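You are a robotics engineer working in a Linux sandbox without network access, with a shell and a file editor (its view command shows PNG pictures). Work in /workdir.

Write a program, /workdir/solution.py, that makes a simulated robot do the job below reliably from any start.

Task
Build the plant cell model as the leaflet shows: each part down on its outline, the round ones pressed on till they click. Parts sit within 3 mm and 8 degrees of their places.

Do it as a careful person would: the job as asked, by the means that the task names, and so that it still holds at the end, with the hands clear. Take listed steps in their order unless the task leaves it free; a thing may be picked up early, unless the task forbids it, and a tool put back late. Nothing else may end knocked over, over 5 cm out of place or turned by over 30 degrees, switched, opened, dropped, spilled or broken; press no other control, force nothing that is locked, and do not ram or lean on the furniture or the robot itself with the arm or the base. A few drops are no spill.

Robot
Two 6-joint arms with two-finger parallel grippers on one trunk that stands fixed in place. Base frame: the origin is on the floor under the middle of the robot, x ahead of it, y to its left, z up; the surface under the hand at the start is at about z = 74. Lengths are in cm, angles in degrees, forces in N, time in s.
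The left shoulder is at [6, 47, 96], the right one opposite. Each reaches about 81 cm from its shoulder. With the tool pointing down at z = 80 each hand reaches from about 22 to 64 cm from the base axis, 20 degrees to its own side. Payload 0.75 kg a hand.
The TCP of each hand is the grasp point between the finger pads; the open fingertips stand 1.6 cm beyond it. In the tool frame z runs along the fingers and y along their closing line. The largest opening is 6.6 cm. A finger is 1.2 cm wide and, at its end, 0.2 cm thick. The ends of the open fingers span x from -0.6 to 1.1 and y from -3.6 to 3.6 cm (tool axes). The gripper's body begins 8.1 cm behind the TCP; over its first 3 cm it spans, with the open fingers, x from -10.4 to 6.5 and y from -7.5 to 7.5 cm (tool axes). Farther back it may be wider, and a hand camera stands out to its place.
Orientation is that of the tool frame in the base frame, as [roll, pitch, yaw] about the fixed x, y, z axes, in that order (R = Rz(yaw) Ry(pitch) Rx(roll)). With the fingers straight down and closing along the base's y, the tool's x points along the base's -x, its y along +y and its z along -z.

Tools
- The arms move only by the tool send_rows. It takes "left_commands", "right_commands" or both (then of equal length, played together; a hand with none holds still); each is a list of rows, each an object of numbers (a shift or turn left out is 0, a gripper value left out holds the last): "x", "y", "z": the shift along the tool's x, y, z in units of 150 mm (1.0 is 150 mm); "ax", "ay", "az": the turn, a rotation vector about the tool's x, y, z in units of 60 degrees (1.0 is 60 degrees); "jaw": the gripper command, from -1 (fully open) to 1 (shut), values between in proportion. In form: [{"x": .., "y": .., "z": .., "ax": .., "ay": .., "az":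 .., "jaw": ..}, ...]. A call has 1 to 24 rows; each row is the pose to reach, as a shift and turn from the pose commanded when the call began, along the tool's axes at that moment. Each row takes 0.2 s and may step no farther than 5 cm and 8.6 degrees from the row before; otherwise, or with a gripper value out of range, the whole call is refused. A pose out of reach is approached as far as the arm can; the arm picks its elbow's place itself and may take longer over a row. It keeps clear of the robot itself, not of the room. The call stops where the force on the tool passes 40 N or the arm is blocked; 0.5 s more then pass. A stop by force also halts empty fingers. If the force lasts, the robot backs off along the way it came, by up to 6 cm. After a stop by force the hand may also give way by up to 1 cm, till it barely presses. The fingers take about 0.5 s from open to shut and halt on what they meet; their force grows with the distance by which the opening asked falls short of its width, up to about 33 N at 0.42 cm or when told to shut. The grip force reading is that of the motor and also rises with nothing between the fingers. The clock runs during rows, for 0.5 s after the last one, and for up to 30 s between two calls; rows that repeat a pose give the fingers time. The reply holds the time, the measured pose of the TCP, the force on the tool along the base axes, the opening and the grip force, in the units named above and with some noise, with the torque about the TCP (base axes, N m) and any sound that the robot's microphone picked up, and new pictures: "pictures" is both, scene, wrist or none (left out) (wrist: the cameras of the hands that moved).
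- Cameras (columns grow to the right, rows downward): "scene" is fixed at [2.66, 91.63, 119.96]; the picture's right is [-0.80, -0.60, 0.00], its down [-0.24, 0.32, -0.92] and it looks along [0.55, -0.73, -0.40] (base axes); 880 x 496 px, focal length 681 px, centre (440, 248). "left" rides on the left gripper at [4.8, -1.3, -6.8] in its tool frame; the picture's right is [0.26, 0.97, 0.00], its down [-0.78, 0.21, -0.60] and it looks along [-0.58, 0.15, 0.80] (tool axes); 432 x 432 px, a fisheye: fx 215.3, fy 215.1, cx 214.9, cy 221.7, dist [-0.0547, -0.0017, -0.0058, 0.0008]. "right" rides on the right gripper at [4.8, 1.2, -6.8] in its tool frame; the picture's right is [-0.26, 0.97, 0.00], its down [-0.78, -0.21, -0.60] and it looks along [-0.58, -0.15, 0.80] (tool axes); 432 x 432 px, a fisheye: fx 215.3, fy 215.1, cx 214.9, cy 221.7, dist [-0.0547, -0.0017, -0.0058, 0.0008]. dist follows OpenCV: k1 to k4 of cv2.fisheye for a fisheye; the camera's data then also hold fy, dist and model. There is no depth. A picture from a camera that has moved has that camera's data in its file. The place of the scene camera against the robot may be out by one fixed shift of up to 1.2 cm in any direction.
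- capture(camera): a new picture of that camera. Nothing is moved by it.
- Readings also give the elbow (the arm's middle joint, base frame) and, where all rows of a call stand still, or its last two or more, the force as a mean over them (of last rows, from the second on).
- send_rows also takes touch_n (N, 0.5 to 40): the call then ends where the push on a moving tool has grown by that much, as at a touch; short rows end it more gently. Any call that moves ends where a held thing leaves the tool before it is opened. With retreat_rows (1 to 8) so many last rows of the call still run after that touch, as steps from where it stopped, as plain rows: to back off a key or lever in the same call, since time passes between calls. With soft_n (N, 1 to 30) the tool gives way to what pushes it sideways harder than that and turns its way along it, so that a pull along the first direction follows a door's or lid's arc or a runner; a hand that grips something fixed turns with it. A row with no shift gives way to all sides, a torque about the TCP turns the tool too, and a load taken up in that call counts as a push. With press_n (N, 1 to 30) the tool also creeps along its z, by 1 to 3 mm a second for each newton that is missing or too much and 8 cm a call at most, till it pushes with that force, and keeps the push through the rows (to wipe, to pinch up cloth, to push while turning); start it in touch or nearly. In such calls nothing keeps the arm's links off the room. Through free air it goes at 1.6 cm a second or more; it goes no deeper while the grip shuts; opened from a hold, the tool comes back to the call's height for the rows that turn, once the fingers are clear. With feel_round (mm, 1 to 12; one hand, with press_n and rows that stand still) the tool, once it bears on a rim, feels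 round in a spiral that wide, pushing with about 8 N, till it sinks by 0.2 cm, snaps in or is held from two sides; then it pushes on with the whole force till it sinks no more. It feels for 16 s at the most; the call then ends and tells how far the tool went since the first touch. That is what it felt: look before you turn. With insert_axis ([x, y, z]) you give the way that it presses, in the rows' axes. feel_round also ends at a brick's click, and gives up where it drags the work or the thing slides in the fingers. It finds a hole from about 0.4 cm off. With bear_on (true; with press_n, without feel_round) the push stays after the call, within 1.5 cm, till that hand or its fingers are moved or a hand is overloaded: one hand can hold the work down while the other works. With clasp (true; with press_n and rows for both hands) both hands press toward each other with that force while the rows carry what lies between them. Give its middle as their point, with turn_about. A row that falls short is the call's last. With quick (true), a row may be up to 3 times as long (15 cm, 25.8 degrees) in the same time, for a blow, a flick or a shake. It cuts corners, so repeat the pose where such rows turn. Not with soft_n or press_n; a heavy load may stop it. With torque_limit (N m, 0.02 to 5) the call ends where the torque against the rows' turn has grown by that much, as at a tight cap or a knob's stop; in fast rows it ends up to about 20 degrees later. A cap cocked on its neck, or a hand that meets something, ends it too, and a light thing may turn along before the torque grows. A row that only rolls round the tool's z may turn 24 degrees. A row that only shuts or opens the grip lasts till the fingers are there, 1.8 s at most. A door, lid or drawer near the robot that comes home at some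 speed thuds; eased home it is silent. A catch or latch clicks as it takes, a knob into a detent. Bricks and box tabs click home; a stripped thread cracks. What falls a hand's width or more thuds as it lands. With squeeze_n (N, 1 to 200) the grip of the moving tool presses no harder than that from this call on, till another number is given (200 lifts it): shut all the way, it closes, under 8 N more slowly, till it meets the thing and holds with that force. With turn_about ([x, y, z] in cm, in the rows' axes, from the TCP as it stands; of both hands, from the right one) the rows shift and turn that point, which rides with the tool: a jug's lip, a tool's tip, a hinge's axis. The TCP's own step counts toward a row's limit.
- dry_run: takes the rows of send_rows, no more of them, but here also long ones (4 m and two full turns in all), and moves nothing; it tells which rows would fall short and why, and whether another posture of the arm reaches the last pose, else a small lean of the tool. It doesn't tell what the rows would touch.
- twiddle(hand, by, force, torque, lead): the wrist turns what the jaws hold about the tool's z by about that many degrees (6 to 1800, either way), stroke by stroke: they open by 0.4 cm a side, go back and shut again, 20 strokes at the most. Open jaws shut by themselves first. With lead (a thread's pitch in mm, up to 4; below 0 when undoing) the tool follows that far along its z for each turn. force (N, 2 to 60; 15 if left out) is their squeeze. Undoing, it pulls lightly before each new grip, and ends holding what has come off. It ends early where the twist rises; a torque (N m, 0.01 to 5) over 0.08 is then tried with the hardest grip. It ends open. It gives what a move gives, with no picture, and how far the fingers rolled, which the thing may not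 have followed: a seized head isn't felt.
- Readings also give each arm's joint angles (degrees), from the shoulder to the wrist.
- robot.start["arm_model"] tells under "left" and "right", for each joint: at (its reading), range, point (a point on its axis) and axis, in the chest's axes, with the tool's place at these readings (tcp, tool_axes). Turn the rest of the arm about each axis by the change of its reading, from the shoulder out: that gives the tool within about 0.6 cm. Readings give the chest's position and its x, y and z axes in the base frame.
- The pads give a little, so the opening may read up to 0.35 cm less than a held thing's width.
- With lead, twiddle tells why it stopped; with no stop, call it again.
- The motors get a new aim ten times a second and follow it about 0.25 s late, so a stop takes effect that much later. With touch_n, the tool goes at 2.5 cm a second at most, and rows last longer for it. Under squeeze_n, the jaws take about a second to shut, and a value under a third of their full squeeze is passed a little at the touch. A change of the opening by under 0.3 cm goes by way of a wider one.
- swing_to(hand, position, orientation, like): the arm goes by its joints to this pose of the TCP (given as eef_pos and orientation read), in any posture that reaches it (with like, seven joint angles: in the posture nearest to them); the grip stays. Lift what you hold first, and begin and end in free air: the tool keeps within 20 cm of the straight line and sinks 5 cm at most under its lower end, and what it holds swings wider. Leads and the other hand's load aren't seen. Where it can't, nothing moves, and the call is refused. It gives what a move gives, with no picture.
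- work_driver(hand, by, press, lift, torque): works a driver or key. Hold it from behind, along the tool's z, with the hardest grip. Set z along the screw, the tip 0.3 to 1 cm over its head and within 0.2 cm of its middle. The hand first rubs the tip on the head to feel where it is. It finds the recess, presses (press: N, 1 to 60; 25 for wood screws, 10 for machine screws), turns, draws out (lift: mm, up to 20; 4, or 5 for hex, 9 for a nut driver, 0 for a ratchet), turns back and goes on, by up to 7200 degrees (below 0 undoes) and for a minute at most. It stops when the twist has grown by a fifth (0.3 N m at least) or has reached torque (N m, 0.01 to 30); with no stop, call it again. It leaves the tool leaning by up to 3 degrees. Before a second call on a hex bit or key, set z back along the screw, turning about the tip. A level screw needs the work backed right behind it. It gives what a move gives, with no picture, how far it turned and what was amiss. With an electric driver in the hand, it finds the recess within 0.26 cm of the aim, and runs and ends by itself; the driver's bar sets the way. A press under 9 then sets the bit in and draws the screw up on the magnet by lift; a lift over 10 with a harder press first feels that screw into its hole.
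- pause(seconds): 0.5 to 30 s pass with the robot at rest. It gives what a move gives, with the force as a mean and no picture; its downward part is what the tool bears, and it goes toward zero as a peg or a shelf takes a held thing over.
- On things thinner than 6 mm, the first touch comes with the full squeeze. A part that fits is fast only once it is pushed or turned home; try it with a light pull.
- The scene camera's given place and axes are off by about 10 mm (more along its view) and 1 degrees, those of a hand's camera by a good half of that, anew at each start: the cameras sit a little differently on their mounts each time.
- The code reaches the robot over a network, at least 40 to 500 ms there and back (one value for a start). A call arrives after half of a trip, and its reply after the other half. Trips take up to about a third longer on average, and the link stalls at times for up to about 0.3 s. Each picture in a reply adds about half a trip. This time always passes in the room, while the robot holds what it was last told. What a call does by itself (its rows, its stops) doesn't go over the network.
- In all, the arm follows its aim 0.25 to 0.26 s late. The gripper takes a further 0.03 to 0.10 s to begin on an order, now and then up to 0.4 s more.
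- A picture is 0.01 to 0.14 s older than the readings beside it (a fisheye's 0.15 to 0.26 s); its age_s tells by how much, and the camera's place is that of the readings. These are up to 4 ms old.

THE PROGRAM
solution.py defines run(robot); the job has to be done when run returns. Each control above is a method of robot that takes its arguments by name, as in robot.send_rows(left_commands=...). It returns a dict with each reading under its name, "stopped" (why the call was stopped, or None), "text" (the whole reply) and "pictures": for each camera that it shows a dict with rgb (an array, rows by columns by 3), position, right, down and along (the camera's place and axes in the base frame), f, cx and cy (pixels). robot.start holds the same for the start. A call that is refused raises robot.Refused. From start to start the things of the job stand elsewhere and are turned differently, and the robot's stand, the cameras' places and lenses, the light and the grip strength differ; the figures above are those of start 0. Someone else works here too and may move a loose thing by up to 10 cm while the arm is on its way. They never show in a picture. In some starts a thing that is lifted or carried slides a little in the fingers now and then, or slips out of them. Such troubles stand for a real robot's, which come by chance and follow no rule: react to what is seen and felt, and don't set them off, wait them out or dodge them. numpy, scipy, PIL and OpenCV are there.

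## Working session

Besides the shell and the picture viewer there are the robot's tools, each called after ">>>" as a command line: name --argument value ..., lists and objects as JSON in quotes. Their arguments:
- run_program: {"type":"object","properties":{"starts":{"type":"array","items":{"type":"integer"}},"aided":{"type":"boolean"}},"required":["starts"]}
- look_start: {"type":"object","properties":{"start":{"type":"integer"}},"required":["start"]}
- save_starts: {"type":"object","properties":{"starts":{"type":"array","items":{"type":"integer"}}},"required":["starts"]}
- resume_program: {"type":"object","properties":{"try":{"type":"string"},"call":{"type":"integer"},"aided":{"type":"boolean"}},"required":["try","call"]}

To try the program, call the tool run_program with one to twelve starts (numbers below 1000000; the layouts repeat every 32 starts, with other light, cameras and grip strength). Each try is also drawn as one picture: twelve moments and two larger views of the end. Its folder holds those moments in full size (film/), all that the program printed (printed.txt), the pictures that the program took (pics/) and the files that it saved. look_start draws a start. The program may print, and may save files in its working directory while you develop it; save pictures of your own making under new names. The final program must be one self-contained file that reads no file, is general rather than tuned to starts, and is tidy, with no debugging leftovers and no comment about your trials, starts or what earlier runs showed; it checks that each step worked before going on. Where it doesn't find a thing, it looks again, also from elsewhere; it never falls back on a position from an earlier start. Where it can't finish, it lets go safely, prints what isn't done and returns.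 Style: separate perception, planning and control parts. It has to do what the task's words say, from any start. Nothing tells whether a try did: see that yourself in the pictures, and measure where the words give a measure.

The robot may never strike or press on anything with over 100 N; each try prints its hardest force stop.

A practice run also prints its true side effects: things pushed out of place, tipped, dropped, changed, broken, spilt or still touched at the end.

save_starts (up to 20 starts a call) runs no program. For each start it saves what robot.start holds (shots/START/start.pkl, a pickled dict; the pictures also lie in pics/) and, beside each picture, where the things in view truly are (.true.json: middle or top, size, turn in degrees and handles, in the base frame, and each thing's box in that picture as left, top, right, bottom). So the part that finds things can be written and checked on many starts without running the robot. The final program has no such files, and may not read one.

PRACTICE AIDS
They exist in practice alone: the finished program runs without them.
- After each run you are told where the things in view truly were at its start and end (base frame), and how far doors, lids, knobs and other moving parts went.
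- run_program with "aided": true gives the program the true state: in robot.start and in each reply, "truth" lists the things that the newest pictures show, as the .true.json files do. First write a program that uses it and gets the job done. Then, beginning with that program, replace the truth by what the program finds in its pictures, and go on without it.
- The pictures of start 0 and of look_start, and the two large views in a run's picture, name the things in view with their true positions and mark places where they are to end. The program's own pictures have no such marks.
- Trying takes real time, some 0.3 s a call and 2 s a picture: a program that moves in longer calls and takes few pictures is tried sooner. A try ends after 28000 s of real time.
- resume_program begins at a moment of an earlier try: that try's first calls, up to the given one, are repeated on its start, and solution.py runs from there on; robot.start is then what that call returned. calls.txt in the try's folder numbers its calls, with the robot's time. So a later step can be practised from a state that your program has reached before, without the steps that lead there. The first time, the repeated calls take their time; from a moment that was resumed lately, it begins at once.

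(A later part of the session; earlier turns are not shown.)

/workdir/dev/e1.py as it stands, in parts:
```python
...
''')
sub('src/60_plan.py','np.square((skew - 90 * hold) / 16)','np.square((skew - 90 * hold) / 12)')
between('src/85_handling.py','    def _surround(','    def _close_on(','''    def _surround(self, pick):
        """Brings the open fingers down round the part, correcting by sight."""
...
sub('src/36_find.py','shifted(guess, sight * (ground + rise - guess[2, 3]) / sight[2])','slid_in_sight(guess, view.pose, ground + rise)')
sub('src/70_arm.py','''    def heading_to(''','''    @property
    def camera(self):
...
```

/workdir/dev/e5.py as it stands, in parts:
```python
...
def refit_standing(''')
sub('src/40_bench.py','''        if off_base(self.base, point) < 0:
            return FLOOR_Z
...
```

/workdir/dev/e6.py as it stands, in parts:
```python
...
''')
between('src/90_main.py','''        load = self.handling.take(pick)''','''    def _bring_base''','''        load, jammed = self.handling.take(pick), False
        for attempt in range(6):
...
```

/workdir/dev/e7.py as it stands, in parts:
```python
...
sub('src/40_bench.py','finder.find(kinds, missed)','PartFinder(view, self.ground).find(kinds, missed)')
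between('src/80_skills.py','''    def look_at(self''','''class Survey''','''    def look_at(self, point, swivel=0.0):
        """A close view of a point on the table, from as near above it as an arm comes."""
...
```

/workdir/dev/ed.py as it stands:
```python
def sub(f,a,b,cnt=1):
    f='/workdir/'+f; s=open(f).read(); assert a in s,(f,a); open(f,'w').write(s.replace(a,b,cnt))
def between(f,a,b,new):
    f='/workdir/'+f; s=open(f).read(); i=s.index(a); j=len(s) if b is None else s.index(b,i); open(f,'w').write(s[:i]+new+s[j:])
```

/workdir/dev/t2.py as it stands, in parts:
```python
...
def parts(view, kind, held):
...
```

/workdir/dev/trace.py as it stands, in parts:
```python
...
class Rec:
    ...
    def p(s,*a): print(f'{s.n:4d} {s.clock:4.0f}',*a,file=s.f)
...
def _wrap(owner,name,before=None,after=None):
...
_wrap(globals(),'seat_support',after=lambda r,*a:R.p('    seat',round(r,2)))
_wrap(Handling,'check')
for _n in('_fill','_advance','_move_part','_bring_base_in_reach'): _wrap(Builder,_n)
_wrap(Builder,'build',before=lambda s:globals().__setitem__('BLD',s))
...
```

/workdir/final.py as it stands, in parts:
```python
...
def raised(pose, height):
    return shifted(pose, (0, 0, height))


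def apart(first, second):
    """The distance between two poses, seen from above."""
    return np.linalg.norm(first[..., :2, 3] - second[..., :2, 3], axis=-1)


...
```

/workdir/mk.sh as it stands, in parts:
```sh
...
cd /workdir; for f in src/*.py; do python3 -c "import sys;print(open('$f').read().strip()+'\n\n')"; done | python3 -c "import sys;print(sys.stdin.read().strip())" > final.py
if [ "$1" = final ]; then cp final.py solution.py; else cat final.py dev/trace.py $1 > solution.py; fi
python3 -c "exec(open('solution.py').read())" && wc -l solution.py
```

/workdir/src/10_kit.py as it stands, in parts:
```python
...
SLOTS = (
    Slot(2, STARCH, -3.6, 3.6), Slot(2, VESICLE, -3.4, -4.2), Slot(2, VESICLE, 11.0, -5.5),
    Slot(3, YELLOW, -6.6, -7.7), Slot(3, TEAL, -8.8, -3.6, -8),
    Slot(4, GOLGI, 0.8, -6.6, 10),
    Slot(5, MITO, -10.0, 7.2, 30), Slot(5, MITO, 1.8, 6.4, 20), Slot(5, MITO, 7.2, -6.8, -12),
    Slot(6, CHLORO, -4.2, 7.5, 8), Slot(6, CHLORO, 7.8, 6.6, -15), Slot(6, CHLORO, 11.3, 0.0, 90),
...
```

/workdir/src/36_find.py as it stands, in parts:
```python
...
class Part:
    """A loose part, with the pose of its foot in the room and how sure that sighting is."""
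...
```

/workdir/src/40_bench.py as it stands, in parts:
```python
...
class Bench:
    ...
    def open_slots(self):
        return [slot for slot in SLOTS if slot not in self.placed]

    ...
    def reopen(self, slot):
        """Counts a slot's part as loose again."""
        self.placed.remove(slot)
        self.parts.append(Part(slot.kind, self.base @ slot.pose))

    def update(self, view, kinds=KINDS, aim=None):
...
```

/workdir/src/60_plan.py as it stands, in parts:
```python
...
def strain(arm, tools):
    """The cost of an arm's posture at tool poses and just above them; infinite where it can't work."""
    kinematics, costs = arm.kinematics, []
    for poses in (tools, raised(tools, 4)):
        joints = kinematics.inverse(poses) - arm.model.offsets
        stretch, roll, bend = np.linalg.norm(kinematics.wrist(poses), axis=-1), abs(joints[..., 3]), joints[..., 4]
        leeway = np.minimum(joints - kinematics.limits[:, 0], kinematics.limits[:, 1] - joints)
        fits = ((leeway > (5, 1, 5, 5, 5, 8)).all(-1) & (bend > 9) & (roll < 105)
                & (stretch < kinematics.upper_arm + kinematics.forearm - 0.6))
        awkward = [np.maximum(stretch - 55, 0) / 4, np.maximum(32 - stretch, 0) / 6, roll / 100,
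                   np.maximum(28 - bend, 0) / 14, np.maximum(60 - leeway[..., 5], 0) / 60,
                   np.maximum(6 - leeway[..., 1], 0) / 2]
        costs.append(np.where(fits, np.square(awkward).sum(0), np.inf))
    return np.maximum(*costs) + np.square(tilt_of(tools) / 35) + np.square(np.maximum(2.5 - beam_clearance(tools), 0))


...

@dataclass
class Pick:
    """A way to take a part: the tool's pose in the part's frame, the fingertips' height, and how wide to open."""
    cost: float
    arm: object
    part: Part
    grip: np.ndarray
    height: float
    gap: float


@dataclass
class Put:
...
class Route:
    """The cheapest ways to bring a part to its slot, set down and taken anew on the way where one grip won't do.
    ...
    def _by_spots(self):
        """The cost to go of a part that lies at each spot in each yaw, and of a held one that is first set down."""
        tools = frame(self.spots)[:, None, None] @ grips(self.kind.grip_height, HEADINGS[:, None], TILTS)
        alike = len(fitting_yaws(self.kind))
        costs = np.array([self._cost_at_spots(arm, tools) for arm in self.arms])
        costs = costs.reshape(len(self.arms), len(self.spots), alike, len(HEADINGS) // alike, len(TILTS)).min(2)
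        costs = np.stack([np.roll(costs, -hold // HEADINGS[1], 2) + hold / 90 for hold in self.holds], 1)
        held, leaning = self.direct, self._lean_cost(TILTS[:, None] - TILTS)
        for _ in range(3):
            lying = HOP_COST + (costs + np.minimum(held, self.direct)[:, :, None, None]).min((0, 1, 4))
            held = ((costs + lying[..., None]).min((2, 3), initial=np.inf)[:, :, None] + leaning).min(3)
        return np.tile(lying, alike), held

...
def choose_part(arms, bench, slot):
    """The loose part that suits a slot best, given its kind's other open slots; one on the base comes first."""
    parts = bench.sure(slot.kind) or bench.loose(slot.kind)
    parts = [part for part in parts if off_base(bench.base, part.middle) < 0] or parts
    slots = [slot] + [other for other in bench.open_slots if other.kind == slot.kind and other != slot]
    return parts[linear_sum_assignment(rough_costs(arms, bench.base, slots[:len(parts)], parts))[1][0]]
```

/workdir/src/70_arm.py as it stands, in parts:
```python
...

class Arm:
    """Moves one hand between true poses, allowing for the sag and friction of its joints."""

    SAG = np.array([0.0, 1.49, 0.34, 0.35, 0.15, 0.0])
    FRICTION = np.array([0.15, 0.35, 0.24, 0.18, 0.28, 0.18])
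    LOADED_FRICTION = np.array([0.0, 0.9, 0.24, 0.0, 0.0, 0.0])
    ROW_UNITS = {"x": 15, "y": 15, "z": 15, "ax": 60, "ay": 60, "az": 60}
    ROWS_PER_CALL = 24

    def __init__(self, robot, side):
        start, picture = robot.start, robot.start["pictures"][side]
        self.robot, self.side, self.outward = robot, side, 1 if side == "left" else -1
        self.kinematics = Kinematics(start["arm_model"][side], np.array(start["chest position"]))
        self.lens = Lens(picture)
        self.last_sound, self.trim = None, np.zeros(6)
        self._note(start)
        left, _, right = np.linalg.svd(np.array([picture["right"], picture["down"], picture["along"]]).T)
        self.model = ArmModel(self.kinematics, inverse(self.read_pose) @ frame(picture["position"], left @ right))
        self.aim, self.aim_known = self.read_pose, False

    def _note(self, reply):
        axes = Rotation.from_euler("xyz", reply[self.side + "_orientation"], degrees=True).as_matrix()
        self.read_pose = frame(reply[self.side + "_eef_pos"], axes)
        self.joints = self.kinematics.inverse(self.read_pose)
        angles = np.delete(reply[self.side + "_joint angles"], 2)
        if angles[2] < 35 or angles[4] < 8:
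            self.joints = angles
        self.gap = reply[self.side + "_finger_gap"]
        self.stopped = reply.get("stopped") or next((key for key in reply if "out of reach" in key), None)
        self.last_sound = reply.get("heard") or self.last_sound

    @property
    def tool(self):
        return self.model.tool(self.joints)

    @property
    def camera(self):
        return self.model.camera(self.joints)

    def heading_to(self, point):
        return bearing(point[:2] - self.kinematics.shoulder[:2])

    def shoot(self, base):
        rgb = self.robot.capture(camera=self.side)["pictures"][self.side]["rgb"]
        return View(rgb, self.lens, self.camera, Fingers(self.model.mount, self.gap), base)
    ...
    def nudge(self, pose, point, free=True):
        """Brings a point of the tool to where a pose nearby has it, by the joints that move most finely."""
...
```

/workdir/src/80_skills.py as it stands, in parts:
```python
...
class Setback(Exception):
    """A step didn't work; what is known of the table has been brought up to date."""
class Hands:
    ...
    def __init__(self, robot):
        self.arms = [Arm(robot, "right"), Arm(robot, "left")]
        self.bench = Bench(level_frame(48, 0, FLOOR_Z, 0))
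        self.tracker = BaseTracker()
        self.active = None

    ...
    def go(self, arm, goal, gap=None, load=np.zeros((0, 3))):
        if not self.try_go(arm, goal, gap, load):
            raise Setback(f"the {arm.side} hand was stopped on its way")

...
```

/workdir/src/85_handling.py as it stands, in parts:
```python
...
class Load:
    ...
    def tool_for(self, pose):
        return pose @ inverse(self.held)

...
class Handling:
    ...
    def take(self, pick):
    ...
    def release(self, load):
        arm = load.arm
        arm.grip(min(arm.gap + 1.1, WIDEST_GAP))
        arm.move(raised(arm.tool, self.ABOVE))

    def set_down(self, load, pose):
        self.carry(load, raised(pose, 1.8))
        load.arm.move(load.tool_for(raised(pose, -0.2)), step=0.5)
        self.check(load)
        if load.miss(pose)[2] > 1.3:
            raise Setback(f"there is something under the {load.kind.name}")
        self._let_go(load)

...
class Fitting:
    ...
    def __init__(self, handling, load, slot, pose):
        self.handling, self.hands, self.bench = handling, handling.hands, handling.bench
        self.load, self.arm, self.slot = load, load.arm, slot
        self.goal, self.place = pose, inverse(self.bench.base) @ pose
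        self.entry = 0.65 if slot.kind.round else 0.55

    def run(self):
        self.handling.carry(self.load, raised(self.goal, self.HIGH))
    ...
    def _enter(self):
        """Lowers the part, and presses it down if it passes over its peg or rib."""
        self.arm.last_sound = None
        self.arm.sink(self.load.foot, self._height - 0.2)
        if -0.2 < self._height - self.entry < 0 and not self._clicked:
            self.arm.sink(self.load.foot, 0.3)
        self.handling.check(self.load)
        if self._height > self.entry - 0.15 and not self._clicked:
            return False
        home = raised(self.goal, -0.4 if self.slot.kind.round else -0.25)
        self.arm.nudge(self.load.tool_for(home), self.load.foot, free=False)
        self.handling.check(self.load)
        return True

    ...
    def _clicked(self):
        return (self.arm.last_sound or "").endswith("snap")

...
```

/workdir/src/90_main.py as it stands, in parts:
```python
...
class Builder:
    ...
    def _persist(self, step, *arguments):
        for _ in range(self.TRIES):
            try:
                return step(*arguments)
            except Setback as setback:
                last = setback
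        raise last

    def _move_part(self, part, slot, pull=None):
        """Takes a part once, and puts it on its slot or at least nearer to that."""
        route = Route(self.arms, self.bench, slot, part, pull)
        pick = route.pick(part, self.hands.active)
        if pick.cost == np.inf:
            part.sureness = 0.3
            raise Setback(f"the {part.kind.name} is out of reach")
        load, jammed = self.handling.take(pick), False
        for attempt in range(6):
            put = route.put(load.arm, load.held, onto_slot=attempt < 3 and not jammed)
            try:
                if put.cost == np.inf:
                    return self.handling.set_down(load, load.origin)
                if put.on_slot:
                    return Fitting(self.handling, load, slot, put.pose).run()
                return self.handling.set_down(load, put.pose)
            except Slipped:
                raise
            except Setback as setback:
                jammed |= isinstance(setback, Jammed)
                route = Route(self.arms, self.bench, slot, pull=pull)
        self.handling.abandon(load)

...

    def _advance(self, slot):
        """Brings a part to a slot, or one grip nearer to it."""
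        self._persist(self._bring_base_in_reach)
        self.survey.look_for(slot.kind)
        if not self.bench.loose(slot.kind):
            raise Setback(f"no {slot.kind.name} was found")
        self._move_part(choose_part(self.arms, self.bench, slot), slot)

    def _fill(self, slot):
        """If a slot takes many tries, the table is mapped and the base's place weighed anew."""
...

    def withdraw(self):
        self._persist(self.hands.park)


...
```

```bash
cd /workdir/dev; python3 - <<'E'
import pickle,numpy as np
np.set_printoptions(precision=2,suppress=True,linewidth=200)
D=pickle.load(open('/workdir/runs/021_start48/rec.pkl','rb')); C=D['calls']
for j in range(540,577):
    n,k,r=C[j]
    if n=='capture':
        e=[e for e in D['views'] if e['n']==j+1][0]; print(j+1,'   cap',[(t['name'][:12],t['centre'],t['tilt']) for t in e['truth'] if 'nucle' in t['name'] or 'base' in t['name']]); continue
    s='left'; rows=k[s+'_commands']; m=np.array([[r_[a]*15 for a in 'xyz']+[r_[a]*60 for a in ('ax','ay','az')] for r_ in rows])
    print(j+1,len(rows),m[-1],r[s+'_eef_pos'],r[s+'_joint angles'],r[s+'_wrist_force'],r.get('heard') or '')
E
RAW=1 BOX=0,0,432,432 python3 rec.py 021_start48 3 1.1 547 552 557
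```

```text
541 23 [-28.42  16.53   2.74 -27.99  -4.3  -59.53] [48.19, -6.84, 83.68] [52.1, 63.1, 0.0, 32.3, -0.6, 57.5, -3.4] [12.9, -15.2, -0.8] 
542    cap [('cell base', [40.0, -5.1, 75.3], 0), ('purple nucle', [48.7, -6.1, 77.5], 0), ('black nucleo', [48.6, -6.0, 81.3], 1)]
543 6 [ 0.79 -0.11  1.88  0.22 -0.    0.11] [48.28, -6.96, 81.44] [52.0, 65.2, 0.0, 32.5, -0.3, 55.3, -3.6] [9.7, -11.9, -1.3] 
544 5 [ 0.14  0.02  0.02 -0.06  0.41 -0.03] [48.25, -6.83, 81.18] [52.0, 65.1, 0.0, 33.1, -0.6, 55.0, -3.5] [19.2, -23.7, -3.5] 
545 4 [-0.36 -0.01 -0.34  0.09 -0.65 -0.07] [48.29, -7.0, 82.3] [52.0, 63.8, 0.0, 33.7, -0.2, 54.7, -3.4] [3.4, -5.0, -0.7] 
546 5 [-0.23  0.05 -0.13 -0.12 -0.46  0.1 ] [48.36, -7.18, 82.63] [52.1, 63.8, 0.0, 33.3, -0.4, 54.7, -3.7] [-1.8, 1.6, -1.9] 
547    cap [('cell base', [40.0, -5.1, 75.3], 0), ('purple nucle', [48.7, -6.1, 77.5], 0), ('black nucleo', [48.8, -6.5, 80.9], 1)]
548 5 [ 0.12  0.11  0.03 -0.31  0.35  0.03] [48.25, -6.84, 81.81] [52.1, 64.2, 0.0, 33.7, -1.0, 55.0, -3.0] [15.2, -20.6, -3.1] 
549 5 [-0.36  0.01 -0.24  0.01 -0.7   0.1 ] [48.77, -7.61, 84.47] [52.1, 63.5, 0.0, 30.8, -0.8, 55.8, -3.4] [-16.4, 21.2, 0.7] 
550 7 [ 0.7  -0.11  0.6   0.45  1.14 -0.15] [48.25, -6.79, 81.27] [51.8, 64.6, 0.0, 33.8, 0.0, 54.6, -3.9] [14.9, -18.7, -3.5] 
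551 5 [-0.13 -0.03 -0.18 -0.08 -0.09 -0.01] [48.51, -7.25, 83.03] [52.0, 64.1, 0.0, 32.0, -0.4, 55.5, -3.6] [-13.1, 17.9, -0.3] 
552    cap [('cell base', [40.0, -5.1, 75.3], 0), ('purple nucle', [48.7, -6.1, 77.5], 0), ('black nucleo', [49.0, -6.6, 81.4], 1)]
553 5 [ 0.19  0.06  0.17  0.04  0.32 -0.08] [48.31, -6.84, 81.0] [51.9, 66.0, 0.0, 31.5, -0.4, 56.1, -3.4] [15.1, -20.5, -1.8] pop
554 5 [-0.09 -0.01 -0.1   0.03 -0.2   0.05] [48.21, -6.95, 81.74] [52.0, 64.5, 0.0, 33.3, 0.0, 55.0, -3.9] [14.5, -17.3, -1.2] 
555 5 [-0.4   0.17 -0.36 -0.46 -0.65  0.01] [48.55, -7.06, 83.06] [52.0, 63.5, 0.0, 33.0, -0.8, 55.2, -3.3] [-11.0, 14.3, -0.6] 
556 5 [ 0.54 -0.11  0.48  0.41  0.89 -0.07] [48.37, -7.01, 82.33] [51.9, 64.6, 0.0, 31.9, -0.2, 56.1, -3.5] [-12.7, 14.6, -0.9] 
557    cap [('cell base', [40.0, -5.1, 75.3], 0), ('purple nucle', [48.7, -6.1, 77.4], 0), ('black nucleo', [48.8, -6.3, 80.6], 0)]
558 4 [ 0.26  0.02  0.13 -0.07  0.6  -0.01] [48.26, -6.76, 81.42] [51.9, 65.5, 0.0, 31.6, -0.5, 56.6, -3.5] [13.1, -16.0, -2.8] snap
559 5 [-0.42  0.01 -0.34  0.05 -1.02 -0.04] [48.37, -6.83, 82.11] [51.8, 63.8, 0.0, 34.0, -0.1, 54.7, -3.7] [3.2, -5.0, -1.5] 
560 4 [-0.27 -0.05  0.01  0.14 -0.74 -0.03] [48.48, -6.94, 82.07] [51.8, 63.8, 0.0, 34.2, -0.2, 54.0, -3.7] [7.4, -9.0, -1.8] 
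561 4 [-0.43 -0.01 -0.51  0.07 -0.52 -0.03] [48.58, -7.28, 83.93] [51.9, 62.2, 0.0, 34.3, 0.0, 53.9, -3.6] [-13.0, 16.7, -0.1] 
562    cap [('cell base', [40.0, -5.1, 75.3], 0), ('purple nucle', [48.7, -6.1, 77.5], 0), ('black nucleo', [49.1, -6.6, 82.2], 2)]
563 6 [ 0.05 -0.04 -1.1  -0.27  1.67  0.26] [48.05, -6.9, 83.76] [52.2, 62.5, 0.0, 33.4, -0.6, 56.8, -3.3] [-1.9, 2.3, -2.3] 
564    cap [('cell base', [40.0, -5.1, 75.3], 0), ('purple nucle', [48.7, -6.1, 77.5], 0), ('black nucleo', [48.5, -6.1, 82.0], 0)]
565 6 [ 0.64  0.02  1.64  0.09 -0.13 -0.03] [48.17, -6.71, 81.44] [51.9, 64.0, 0.0, 34.8, -0.1, 54.2, -3.7] [13.2, -16.5, -3.4] 
566 4 [ 0.02 -0.    0.02 -0.06  0.11  0.  ] [48.16, -6.92, 82.39] [52.1, 63.8, 0.0, 33.3, -0.6, 55.7, -3.4] [-11.1, 13.4, -2.3] 
567 5 [-0.18  0.14 -0.02 -0.41 -0.46  0.05] [48.48, -6.96, 81.94] [52.0, 64.9, 0.0, 32.1, -0.9, 55.5, -3.2] [-6.4, 6.9, -3.9] 
568 4 [ 0.45 -0.15  0.26  0.4   0.98 -0.01] [48.07, -6.77, 81.65] [52.0, 64.5, 0.0, 33.2, -0.2, 55.7, -3.8] [-7.3, 8.3, -2.0] 
569    cap [('cell base', [40.0, -5.1, 75.3], 0), ('purple nucle', [48.7, -6.1, 77.5], 0), ('black nucleo', [48.6, -6.1, 80.0], 1)]
570 5 [-0.52  0.12 -0.3  -0.31 -1.08 -0.06] [48.74, -7.39, 83.69] [52.0, 64.3, 0.0, 30.4, -0.8, 56.4, -3.4] [1.2, -2.0, 2.4] 
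571 6 [ 0.38 -0.08  0.31  0.31  0.29 -0.08] [48.24, -6.8, 81.43] [52.0, 64.1, 0.0, 34.6, -0.4, 54.1, -3.5] [-6.2, 8.1, -3.6] 
572 5 [-0.53  0.1  -0.43 -0.26 -0.95  0.06] [48.74, -7.26, 83.15] [51.9, 63.9, 0.0, 32.2, -0.7, 54.9, -3.5] [-9.3, 14.0, -0.7] 
573 5 [ 0.47 -0.13  0.33  0.31  0.86 -0.09] [48.37, -6.96, 82.19] [52.0, 64.1, 0.0, 33.4, -0.5, 54.9, -3.5] [-9.9, 13.3, -1.9] 
574    cap [('cell base', [40.0, -5.1, 75.3], 0), ('purple nucle', [48.7, -6.1, 77.5], 0), ('black nucleo', [48.9, -6.2, 80.5], 0)]
575 7 [ 0.64 -0.04  0.79  0.05  0.84  0.  ] [48.29, -6.87, 81.09] [51.9, 65.1, 0.0, 33.2, -0.4, 54.6, -3.5] [9.4, -11.9, -0.2] 
576 6 [ 0.3  -0.11  0.6   0.27  0.1  -0.  ] [48.33, -6.87, 80.79] [51.9, 65.5, 0.0, 32.9, -0.4, 54.7, -3.5] [9.5, -11.6, 4.5] snap
577 1 [0. 0. 0. 0. 0. 0.] [48.3, -6.89, 80.8] [51.9, 65.5, 0.0, 33.0, -0.2, 54.6, -3.5] [-0.5, 0.3, -0.3] 
```

View /workdir/v/r.png

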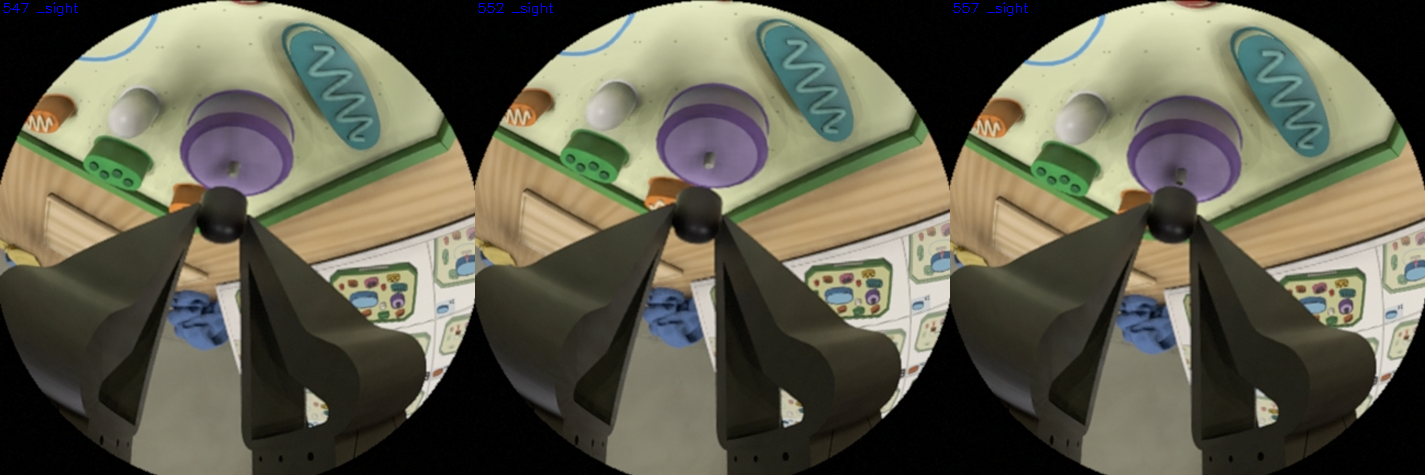

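```bash
cd /workdir/dev; cat > t14.py <<'E'
import pickle,glob,re,numpy as np,sys
np.set_printoptions(precision=2,suppress=True,linewidth=200)
rows=[];fits=[]
for f in sorted(sum([glob.glob(f'/workdir/runs/{p}_*/rec.pkl') for p in sys.argv[1:]],[])):
    C=pickle.load(open(f,'rb'))['calls']; run=f.split('/')[-2]; cur=None
    for l in open(f.replace('rec.pkl','log.txt')):
        w=l.split()
        if len(w)<3: continue
        if w[2]=='TAKE': side='left' if ' left ' in l else 'right'; cur=None
        if w[2]=='FIT': cur=dict(run=run,n=int(w[0]),slot=int(w[3]),tilt=int(w[5][1:]),q=None,low=0); fits.append(cur)
        if w[2] in('settle','hover'):
            n=int(w[0])-1
            while C[n][0]=='capture': n-=1
            q=C[n][2][side+'_joint angles']; e=np.array(l[l.index('[')+1:l.index(']')].split(),float)
            if w[2]=='settle': rows.append((q[3],q[1],np.hypot(*e[:2]),abs(e[2]),cur is not None))
            if cur: cur['q']=q
        if cur and w[2] in('OK','NOT','SETBACK') and 'calls' not in cur: cur['calls']=int(w[0])-cur['n']; cur['ok']=w[2]
R=np.array(rows); F=[f for f in fits if f['q'] and 'calls' in f]
for a,b in zip((20,33,36,40,45,50,60,80),(33,36,40,45,50,60,80,150)):
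    m=(R[:,0]>=a)&(R[:,0]<b); c=[f['calls'] for f in F if a<=f['q'][3]<b]
    if m.any(): print(f'elbow {a}-{b} n={m.sum()} j2 {R[m,1].mean():.0f} xy',np.percentile(R[m,2],(50,90,100)),'z',np.percentile(R[m,3],(50,90,100)),'fits',len(c),'calls',np.percentile(c or [0],(50,90,100)))
for f in F:
    if f['calls']>35: print(f['run'][4:],f['n'],'slot',f['slot'],'t',f['tilt'],'j2,j3',f['q'][1],f['q'][3],f['calls'],f['ok'])
E
python3 t14.py 021
```

```text
elbow 20-33 n=2 j2 64 xy [0.24 0.35 0.38] z [0.55 0.81 0.87] fits 0 calls [0. 0. 0.]
elbow 33-36 n=4 j2 64 xy [0.31 0.46 0.52] z [0.62 1.43 1.72] fits 2 calls [19.  21.4 22. ]
elbow 36-40 n=2 j2 64 xy [0.06 0.09 0.09] z [0.03 0.05 0.06] fits 1 calls [20. 20. 20.]
elbow 40-45 n=31 j2 61 xy [0.08 0.21 0.31] z [0.11 0.4  0.77] fits 7 calls [32. 52. 61.]
elbow 45-50 n=29 j2 60 xy [0.09 0.19 0.3 ] z [0.07 0.26 0.55] fits 7 calls [25.  31.8 36. ]
elbow 50-60 n=102 j2 54 xy [0.06 0.2  0.3 ] z [0.07 0.25 0.49] fits 40 calls [16.5 32.2 53. ]
elbow 60-80 n=168 j2 48 xy [0.04 0.14 0.28] z [0.06 0.17 0.56] fits 72 calls [14.  30.9 54. ]
elbow 80-150 n=94 j2 32 xy [0.04 0.1  0.24] z [0.05 0.1  0.28] fits 58 calls [13. 19. 31.]
start48 181 slot 4 t 35 j2,j3 57.2 56.6 53 OK
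start48 463 slot 11 t 10 j2,j3 51.4 61.5 36 OK
start49 181 slot 4 t 20 j2,j3 53.4 57.3 48 OK
start50 258 slot 7 t 35 j2,j3 62.6 44.8 37 OK
start50 325 slot 9 t 30 j2,j3 61.6 43.3 46 OK
start80 241 slot 6 t 15 j2,j3 46.6 70.9 54 OK
start81 145 slot 3 t 15 j2,j3 54.6 54.8 36 OK
start81 188 slot 4 t 20 j2,j3 51.1 62.3 54 OK
start84 227 slot 5 t 10 j2,j3 49.8 61.4 53 OK
start84 357 slot 8 t 0 j2,j3 45.0 71.4 41 OK
start85 298 slot 7 t 0 j2,j3 48.5 65.7 38 OK
start85 355 slot 8 t 25 j2,j3 61.0 42.4 61 SETBACK
start85 456 slot 9 t 20 j2,j3 58.2 47.0 36 OK
```

```bash
cd /workdir/dev; grep -l '! capture' ../runs/*/log.txt | wc -l; rm -rf src_021; cp -r ../src src_021; python3 - <<'E'
from ed import *
sub('src/60_plan.py','''        awkward = [np.maximum(stretch - 55, 0) / 4, np.maximum(32 - stretch, 0) / 6, roll / 100,
                   np.maximum(28 - bend, 0) / 14, np.maximum(60 - leeway[..., 5], 0) / 60,
''','''        awkward = [np.maximum(stretch - 55, 0) / 4, np.maximum(stretch - 57.8, 0) / 0.8, np.maximum(32 - stretch, 0) / 6,
                   roll / 100, np.maximum(28 - bend, 0) / 14, np.maximum(60 - leeway[..., 5], 0) / 60,
''')
between('src/60_plan.py','        awkward = [','        costs.append(np.where(fits','''        overshoots = [(stretch - 55) / 4, (stretch - 57.8) / 0.8, (32 - stretch) / 6, roll / 100, (28 - bend) / 14,
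                      (60 - leeway[..., 5]) / 60, (6 - leeway[..., 1]) / 2]
''')
sub('src/60_plan.py','np.square(awkward).sum(0)','np.square(np.maximum(overshoots, 0)).sum(0)')
sub('src/60_plan.py','''    """The cost of an arm's posture at tool poses and just above them; infinite where it can't work."""''','''    """The cost of an arm's posture at tool poses and just above them; infinite where it can't work.

    An arm is unsteady when it is nearly stretched out or its wrist is nearly straight.
    """''')
sub('src/70_arm.py','''class Arm:
''','''@dataclass
class Ear:
    """Counts the round parts that are home, by the sounds with which they snap on and pop off."""
    clicks: int = 0

    def listen(self, reply):
        heard = reply.get("heard") or ""
        self.clicks += heard.count("snap") - heard.count("pop")


class Arm:
''')
sub('src/70_arm.py','def __init__(self, robot, side):','def __init__(self, robot, side, ear):')
sub('src/70_arm.py','self.last_sound, self.trim = None, np.zeros(6)','self.ear, self.trim = ear, np.zeros(6)')
sub('src/70_arm.py','''        self.last_sound = reply.get("heard") or self.last_sound
''','''        self.ear.listen(reply)
''')
sub('src/80_skills.py','''        self.arms = [Arm(robot, "right"), Arm(robot, "left")]
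''','''        self.ear = Ear()
        self.arms = [Arm(robot, "right", self.ear), Arm(robot, "left", self.ear)]
''')
sub('src/85_handling.py','''        self.arm.last_sound = None
''','''        self.clicks_before = self.hands.ear.clicks
''')
sub('src/85_handling.py','''(self.arm.last_sound or "").endswith("snap")''','''self.hands.ear.clicks > self.clicks_before''')
sub('src/85_handling.py','''        self.entry = 0.65 if slot.kind.round else 0.55
''','''        self.entry = 0.65 if slot.kind.round else 0.55
        self.clicks_before = self.hands.ear.clicks
''')
sub('src/85_handling.py','''    def set_down(self, load, pose):''','''    def press_again(self, load, slot):
        """Presses a round part down where it sits; it counts as placed unless it pops off as it is let go."""
        load.arm.nudge(load.tool_for(raised(load.pose, -0.4)), load.foot, free=False)
        clicks = self.hands.ear.clicks
        self.release(load)
        self.bench.placed.append(slot)
        if self.hands.ear.clicks < clicks:
            self.bench.reopen(slot)

    def set_down(self, load, pose):''')
sub('src/40_bench.py','''    @property
    def placed_parts(self):''','''    @property
    def round_slots_filled(self):
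        return [slot for slot in SLOTS if slot.kind.round and slot in self.placed]

    @property
    def placed_parts(self):''')
sub('src/40_bench.py','''        """Counts a slot's part as loose again."""
        self.placed.remove(slot)
        self.parts.append(Part(slot.kind, self.base @ slot.pose))
''','''        """Counts a slot's part as loose again, and returns it."""
        self.placed.remove(slot)
        self.parts.append(Part(slot.kind, self.base @ slot.pose))
        return self.parts[-1]
''')
between('src/90_main.py','    def _move_part(','        for attempt in range(6):','''    def _take(self, part, route):
        pick = route.pick(part, self.hands.active)
        if pick.cost == np.inf:
            part.sureness = 0.3
            raise Setback(f"the {part.kind.name} is out of reach")
        return self.handling.take(pick)

    def _move_part(self, part, slot, pull=None):
        """Takes a part once, and puts it on its slot or at least nearer to that."""
        route = Route(self.arms, self.bench, slot, part, pull)
        load, jammed = self._take(part, route), False
''')
sub('src/90_main.py','''    def _advance(self, slot):''','''    def _press_popped(self, latest):
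        """While fewer round parts are home than placed, presses them again, beginning next to the latest slot."""
        bench, ear = self.bench, self.hands.ear
        topmost = {(slot.x, slot.y): slot for slot in bench.round_slots_filled}.values()
        for slot in sorted(topmost, key=lambda slot: apart(slot.pose, latest.pose)):
            if ear.clicks < len(bench.round_slots_filled):
                part = bench.reopen(slot)
                self.handling.press_again(self._take(part, Route(self.arms, bench, slot, part)), slot)
        ear.clicks = len(bench.round_slots_filled)

    def _advance(self, slot):''')
sub('src/90_main.py','''        self._move_part(choose_part(self.arms, self.bench, slot), slot)
''','''        self._move_part(choose_part(self.arms, self.bench, slot), slot)
        self._press_popped(slot)
''')
between('src/90_main.py','        for _ in range(3):\n            for slot in self.bench.open_slots','    def withdraw','''        for _ in range(len(SLOTS) + self.TRIES):
            self._fill(self.bench.open_slots[0])
            if not self.bench.open_slots:
                self._persist(self.survey.inspect)
            if not self.bench.open_slots:
                return

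''')
sub('dev/trace.py',"_wrap(Handling,'check')","_wrap(Handling,'check')\n_wrap(Handling,'press_again',before=lambda s,l,sl:R.p('SETBACK (info) press again',sl.kind.name))")
E
cat ../src/90_main.py | sed -n 20,125p
```

```text
0
            except Setback as setback:
                last = setback
        raise last

    def _take(self, part, route):
        pick = route.pick(part, self.hands.active)
        if pick.cost == np.inf:
            part.sureness = 0.3
            raise Setback(f"the {part.kind.name} is out of reach")
        return self.handling.take(pick)

    def _move_part(self, part, slot, pull=None):
        """Takes a part once, and puts it on its slot or at least nearer to that."""
        route = Route(self.arms, self.bench, slot, part, pull)
        load, jammed = self._take(part, route), False
        for attempt in range(6):
            put = route.put(load.arm, load.held, onto_slot=attempt < 3 and not jammed)
            try:
                if put.cost == np.inf:
                    return self.handling.set_down(load, load.origin)
                if put.on_slot:
                    return Fitting(self.handling, load, slot, put.pose).run()
                return self.handling.set_down(load, put.pose)
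            except Slipped:
                raise
            except Setback as setback:
                jammed |= isinstance(setback, Jammed)
                route = Route(self.arms, self.bench, slot, pull=pull)
        self.handling.abandon(load)

    def _clear_way(self, pull):
        """Sets aside the parts that the base would push along."""
        for _ in range(self.TRIES):
            for part in pull.blockers(self.bench):
                slots = [slot for slot in self.bench.open_slots if slot.kind == part.kind]
                self._move_part(part, min(slots, key=lambda slot: apart(self.bench.base @ slot.pose, part.pose)), pull)
            self.survey.look_over(pull)
            if not pull.blockers(self.bench):
                return
        raise Setback("the way for the cell base didn't get clear")

    def _bring_base_in_reach(self):
        """Draws the base nearer if that pays; weighed anew whenever the base turns out to have moved."""
        if self.weighed_base is not None and apart(self.weighed_base, self.bench.base) < 3:
            return
        for kind in KINDS:
            self.survey.look_for(kind)
        pull = PullPlanner(self.arms, self.bench).best()
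        if pull.distance:
            self._clear_way(pull)
            self.handling.pull_base(pull)
        self.weighed_base = self.bench.base

    def _press_popped(self, latest):
        """While fewer round parts are home than placed, presses them again, beginning next to the latest slot."""
        bench, ear = self.bench, self.hands.ear
        topmost = {(slot.x, slot.y): slot for slot in bench.round_slots_filled}.values()
        for slot in sorted(topmost, key=lambda slot: apart(slot.pose, latest.pose)):
            if ear.clicks < len(bench.round_slots_filled):
                part = bench.reopen(slot)
                self.handling.press_again(self._take(part, Route(self.arms, bench, slot, part)), slot)
        ear.clicks = len(bench.round_slots_filled)

    def _advance(self, slot):
        """Brings a part to a slot, or one grip nearer to it."""
        self._persist(self._bring_base_in_reach)
        self.survey.look_for(slot.kind)
        if not self.bench.loose(slot.kind):
            raise Setback(f"no {slot.kind.name} was found")
        self._move_part(choose_part(self.arms, self.bench, slot), slot)
        self._press_popped(slot)

    def _fill(self, slot):
        """If a slot takes many tries, the table is mapped and the base's place weighed anew."""
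        failure = Setback(f"the {slot.kind.name} didn't get to its place")
        for attempt in range(5 * self.TRIES):
            if attempt and attempt % self.TRIES == 0:
                self._persist(self.survey.map_table)
                self.weighed_base = None
            try:
                self._advance(slot)
            except Setback as setback:
                failure = setback
            if slot in self.bench.placed:
                return
        raise failure

    def build(self):
        self._persist(self.hands.wake)
        self._persist(self.survey.calibrate)
        self._persist(self.survey.map_table)
        for _ in range(len(SLOTS) + self.TRIES):
            self._fill(self.bench.open_slots[0])
            if not self.bench.open_slots:
                self._persist(self.survey.inspect)
            if not self.bench.open_slots:
                return

    def withdraw(self):
        self._persist(self.hands.park)


def run(robot):
    builder = Builder(robot)
    for stage in (builder.build, builder.withdraw):
        try:
```

```bash
cd /workdir && ls && cat mk.sh && ./mk.sh && python3 dev/lint.py; wc -l src/*.py solution.py; diff -r src dev/src_021
```

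```text
dev
final.py
l.sh
mk.sh
pics
runs
shots
solution.py
src
start0
v
#!/bin/bash
cd /workdir; for f in src/*.py; do python3 -c "import sys;print(open('$f').read().strip()+'\n\n')"; done | python3 -c "import sys;print(sys.stdin.read().strip())" > final.py
if [ "$1" = final ]; then cp final.py solution.py; else cat final.py dev/trace.py $1 > solution.py; fi
python3 -c "exec(open('solution.py').read())" && wc -l solution.py
2525 solution.py
lines 2438 over120: []
no docstring: []
['# The kit, as the leaflet shows it', '# Geometry', '# Perception: pictures', '# Perception: the cell base', '# Perception: the parts', '# Perception: the table', '# Perception: what is known of the table', "# The arms' geometry and its calibration", '# Planning', '# Control: one arm', '# Control: looking round', '# Control: handling the parts', '# The job']
    20 src/00_head.py
   103 src/10_kit.py
   137 src/20_geom.py
   231 src/30_view.py
   136 src/32_base.py
   109 src/34_part.py
   203 src/36_find.py
    76 src/38_terrain.py
    80 src/40_bench.py
   141 src/50_kin.py
   350 src/60_plan.py
   215 src/70_arm.py
   189 src/80_skills.py
   301 src/85_handling.py
   130 src/90_main.py
  2525 solution.py
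  4946 total
diff -r src/40_bench.py dev/src_021/40_bench.py
19,22d18
<     def round_slots_filled(self):
<         return [slot for slot in SLOTS if slot.kind.round and slot in self.placed]
< 
<     @property
50c46
<         """Counts a slot's part as loose again, and returns it."""
---
>         """Counts a slot's part as loose again."""
53d48
<         return self.parts[-1]
diff -r src/60_plan.py dev/src_021/60_plan.py
71,74c71
<     """The cost of an arm's posture at tool poses and just above them; infinite where it can't work.
< 
<     An arm is unsteady when it is nearly stretched out or its wrist is nearly straight.
<     """
---
>     """The cost of an arm's posture at tool poses and just above them; infinite where it can't work."""
82,84c79,82
<         overshoots = [(stretch - 55) / 4, (stretch - 57.8) / 0.8, (32 - stretch) / 6, roll / 100, (28 - bend) / 14,
<                       (60 - leeway[..., 5]) / 60, (6 - leeway[..., 1]) / 2]
<         costs.append(np.where(fits, np.square(np.maximum(overshoots, 0)).sum(0), np.inf))
---
>         awkward = [np.maximum(stretch - 55, 0) / 4, np.maximum(32 - stretch, 0) / 6, roll / 100,
>                    np.maximum(28 - bend, 0) / 14, np.maximum(60 - leeway[..., 5], 0) / 60,
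>                    np.maximum(6 - leeway[..., 1], 0) / 2]
>         costs.append(np.where(fits, np.square(awkward).sum(0), np.inf))
diff -r src/70_arm.py dev/src_021/70_arm.py
5,14d4
< @dataclass
< class Ear:
<     """Counts the round parts that are home, by the sounds with which they snap on and pop off."""
<     clicks: int = 0
< 
<     def listen(self, reply):
<         heard = reply.get("heard") or ""
<         self.clicks += heard.count("snap") - heard.count("pop")
< 
< 
24c14
<     def __init__(self, robot, side, ear):
---
>     def __init__(self, robot, side):
29c19
<         self.ear, self.trim = ear, np.zeros(6)
---
>         self.last_sound, self.trim = None, np.zeros(6)
44c34
<         self.ear.listen(reply)
---
>         self.last_sound = reply.get("heard") or self.last_sound
diff -r src/80_skills.py dev/src_021/80_skills.py
13,14c13
<         self.ear = Ear()
<         self.arms = [Arm(robot, "right", self.ear), Arm(robot, "left", self.ear)]
---
>         self.arms = [Arm(robot, "right"), Arm(robot, "left")]
diff -r src/85_handling.py dev/src_021/85_handling.py
136,144d135
<     def press_again(self, load, slot):
<         """Presses a round part down where it sits; it counts as placed unless it pops off as it is let go."""
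<         load.arm.nudge(load.tool_for(raised(load.pose, -0.4)), load.foot, free=False)
<         clicks = self.hands.ear.clicks
<         self.release(load)
<         self.bench.placed.append(slot)
<         if self.hands.ear.clicks < clicks:
<             self.bench.reopen(slot)
< 
196d186
<         self.clicks_before = self.hands.ear.clicks
253c243
<         self.clicks_before = self.hands.ear.clicks
---
>         self.arm.last_sound = None
267c257
<         return self.hands.ear.clicks > self.clicks_before
---
>         return (self.arm.last_sound or "").endswith("snap")
diff -r src/90_main.py dev/src_021/90_main.py
24c24,26
<     def _take(self, part, route):
---
>     def _move_part(self, part, slot, pull=None):
>         """Takes a part once, and puts it on its slot or at least nearer to that."""
>         route = Route(self.arms, self.bench, slot, part, pull)
29,34c31
<         return self.handling.take(pick)
< 
<     def _move_part(self, part, slot, pull=None):
<         """Takes a part once, and puts it on its slot or at least nearer to that."""
<         route = Route(self.arms, self.bench, slot, part, pull)
<         load, jammed = self._take(part, route), False
---
>         load, jammed = self.handling.take(pick), False
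73,82d69
<     def _press_popped(self, latest):
<         """While fewer round parts are home than placed, presses them again, beginning next to the latest slot."""
<         bench, ear = self.bench, self.hands.ear
<         topmost = {(slot.x, slot.y): slot for slot in bench.round_slots_filled}.values()
<         for slot in sorted(topmost, key=lambda slot: apart(slot.pose, latest.pose)):
<             if ear.clicks < len(bench.round_slots_filled):
<                 part = bench.reopen(slot)
<                 self.handling.press_again(self._take(part, Route(self.arms, bench, slot, part)), slot)
<         ear.clicks = len(bench.round_slots_filled)
< 
90d76
<         self._press_popped(slot)
111,114c97,100
<         for _ in range(len(SLOTS) + self.TRIES):
<             self._fill(self.bench.open_slots[0])
<             if not self.bench.open_slots:
<                 self._persist(self.survey.inspect)
---
>         for _ in range(3):
>             for slot in self.bench.open_slots:
>                 self._fill(slot)
>             self._persist(self.survey.inspect)
```

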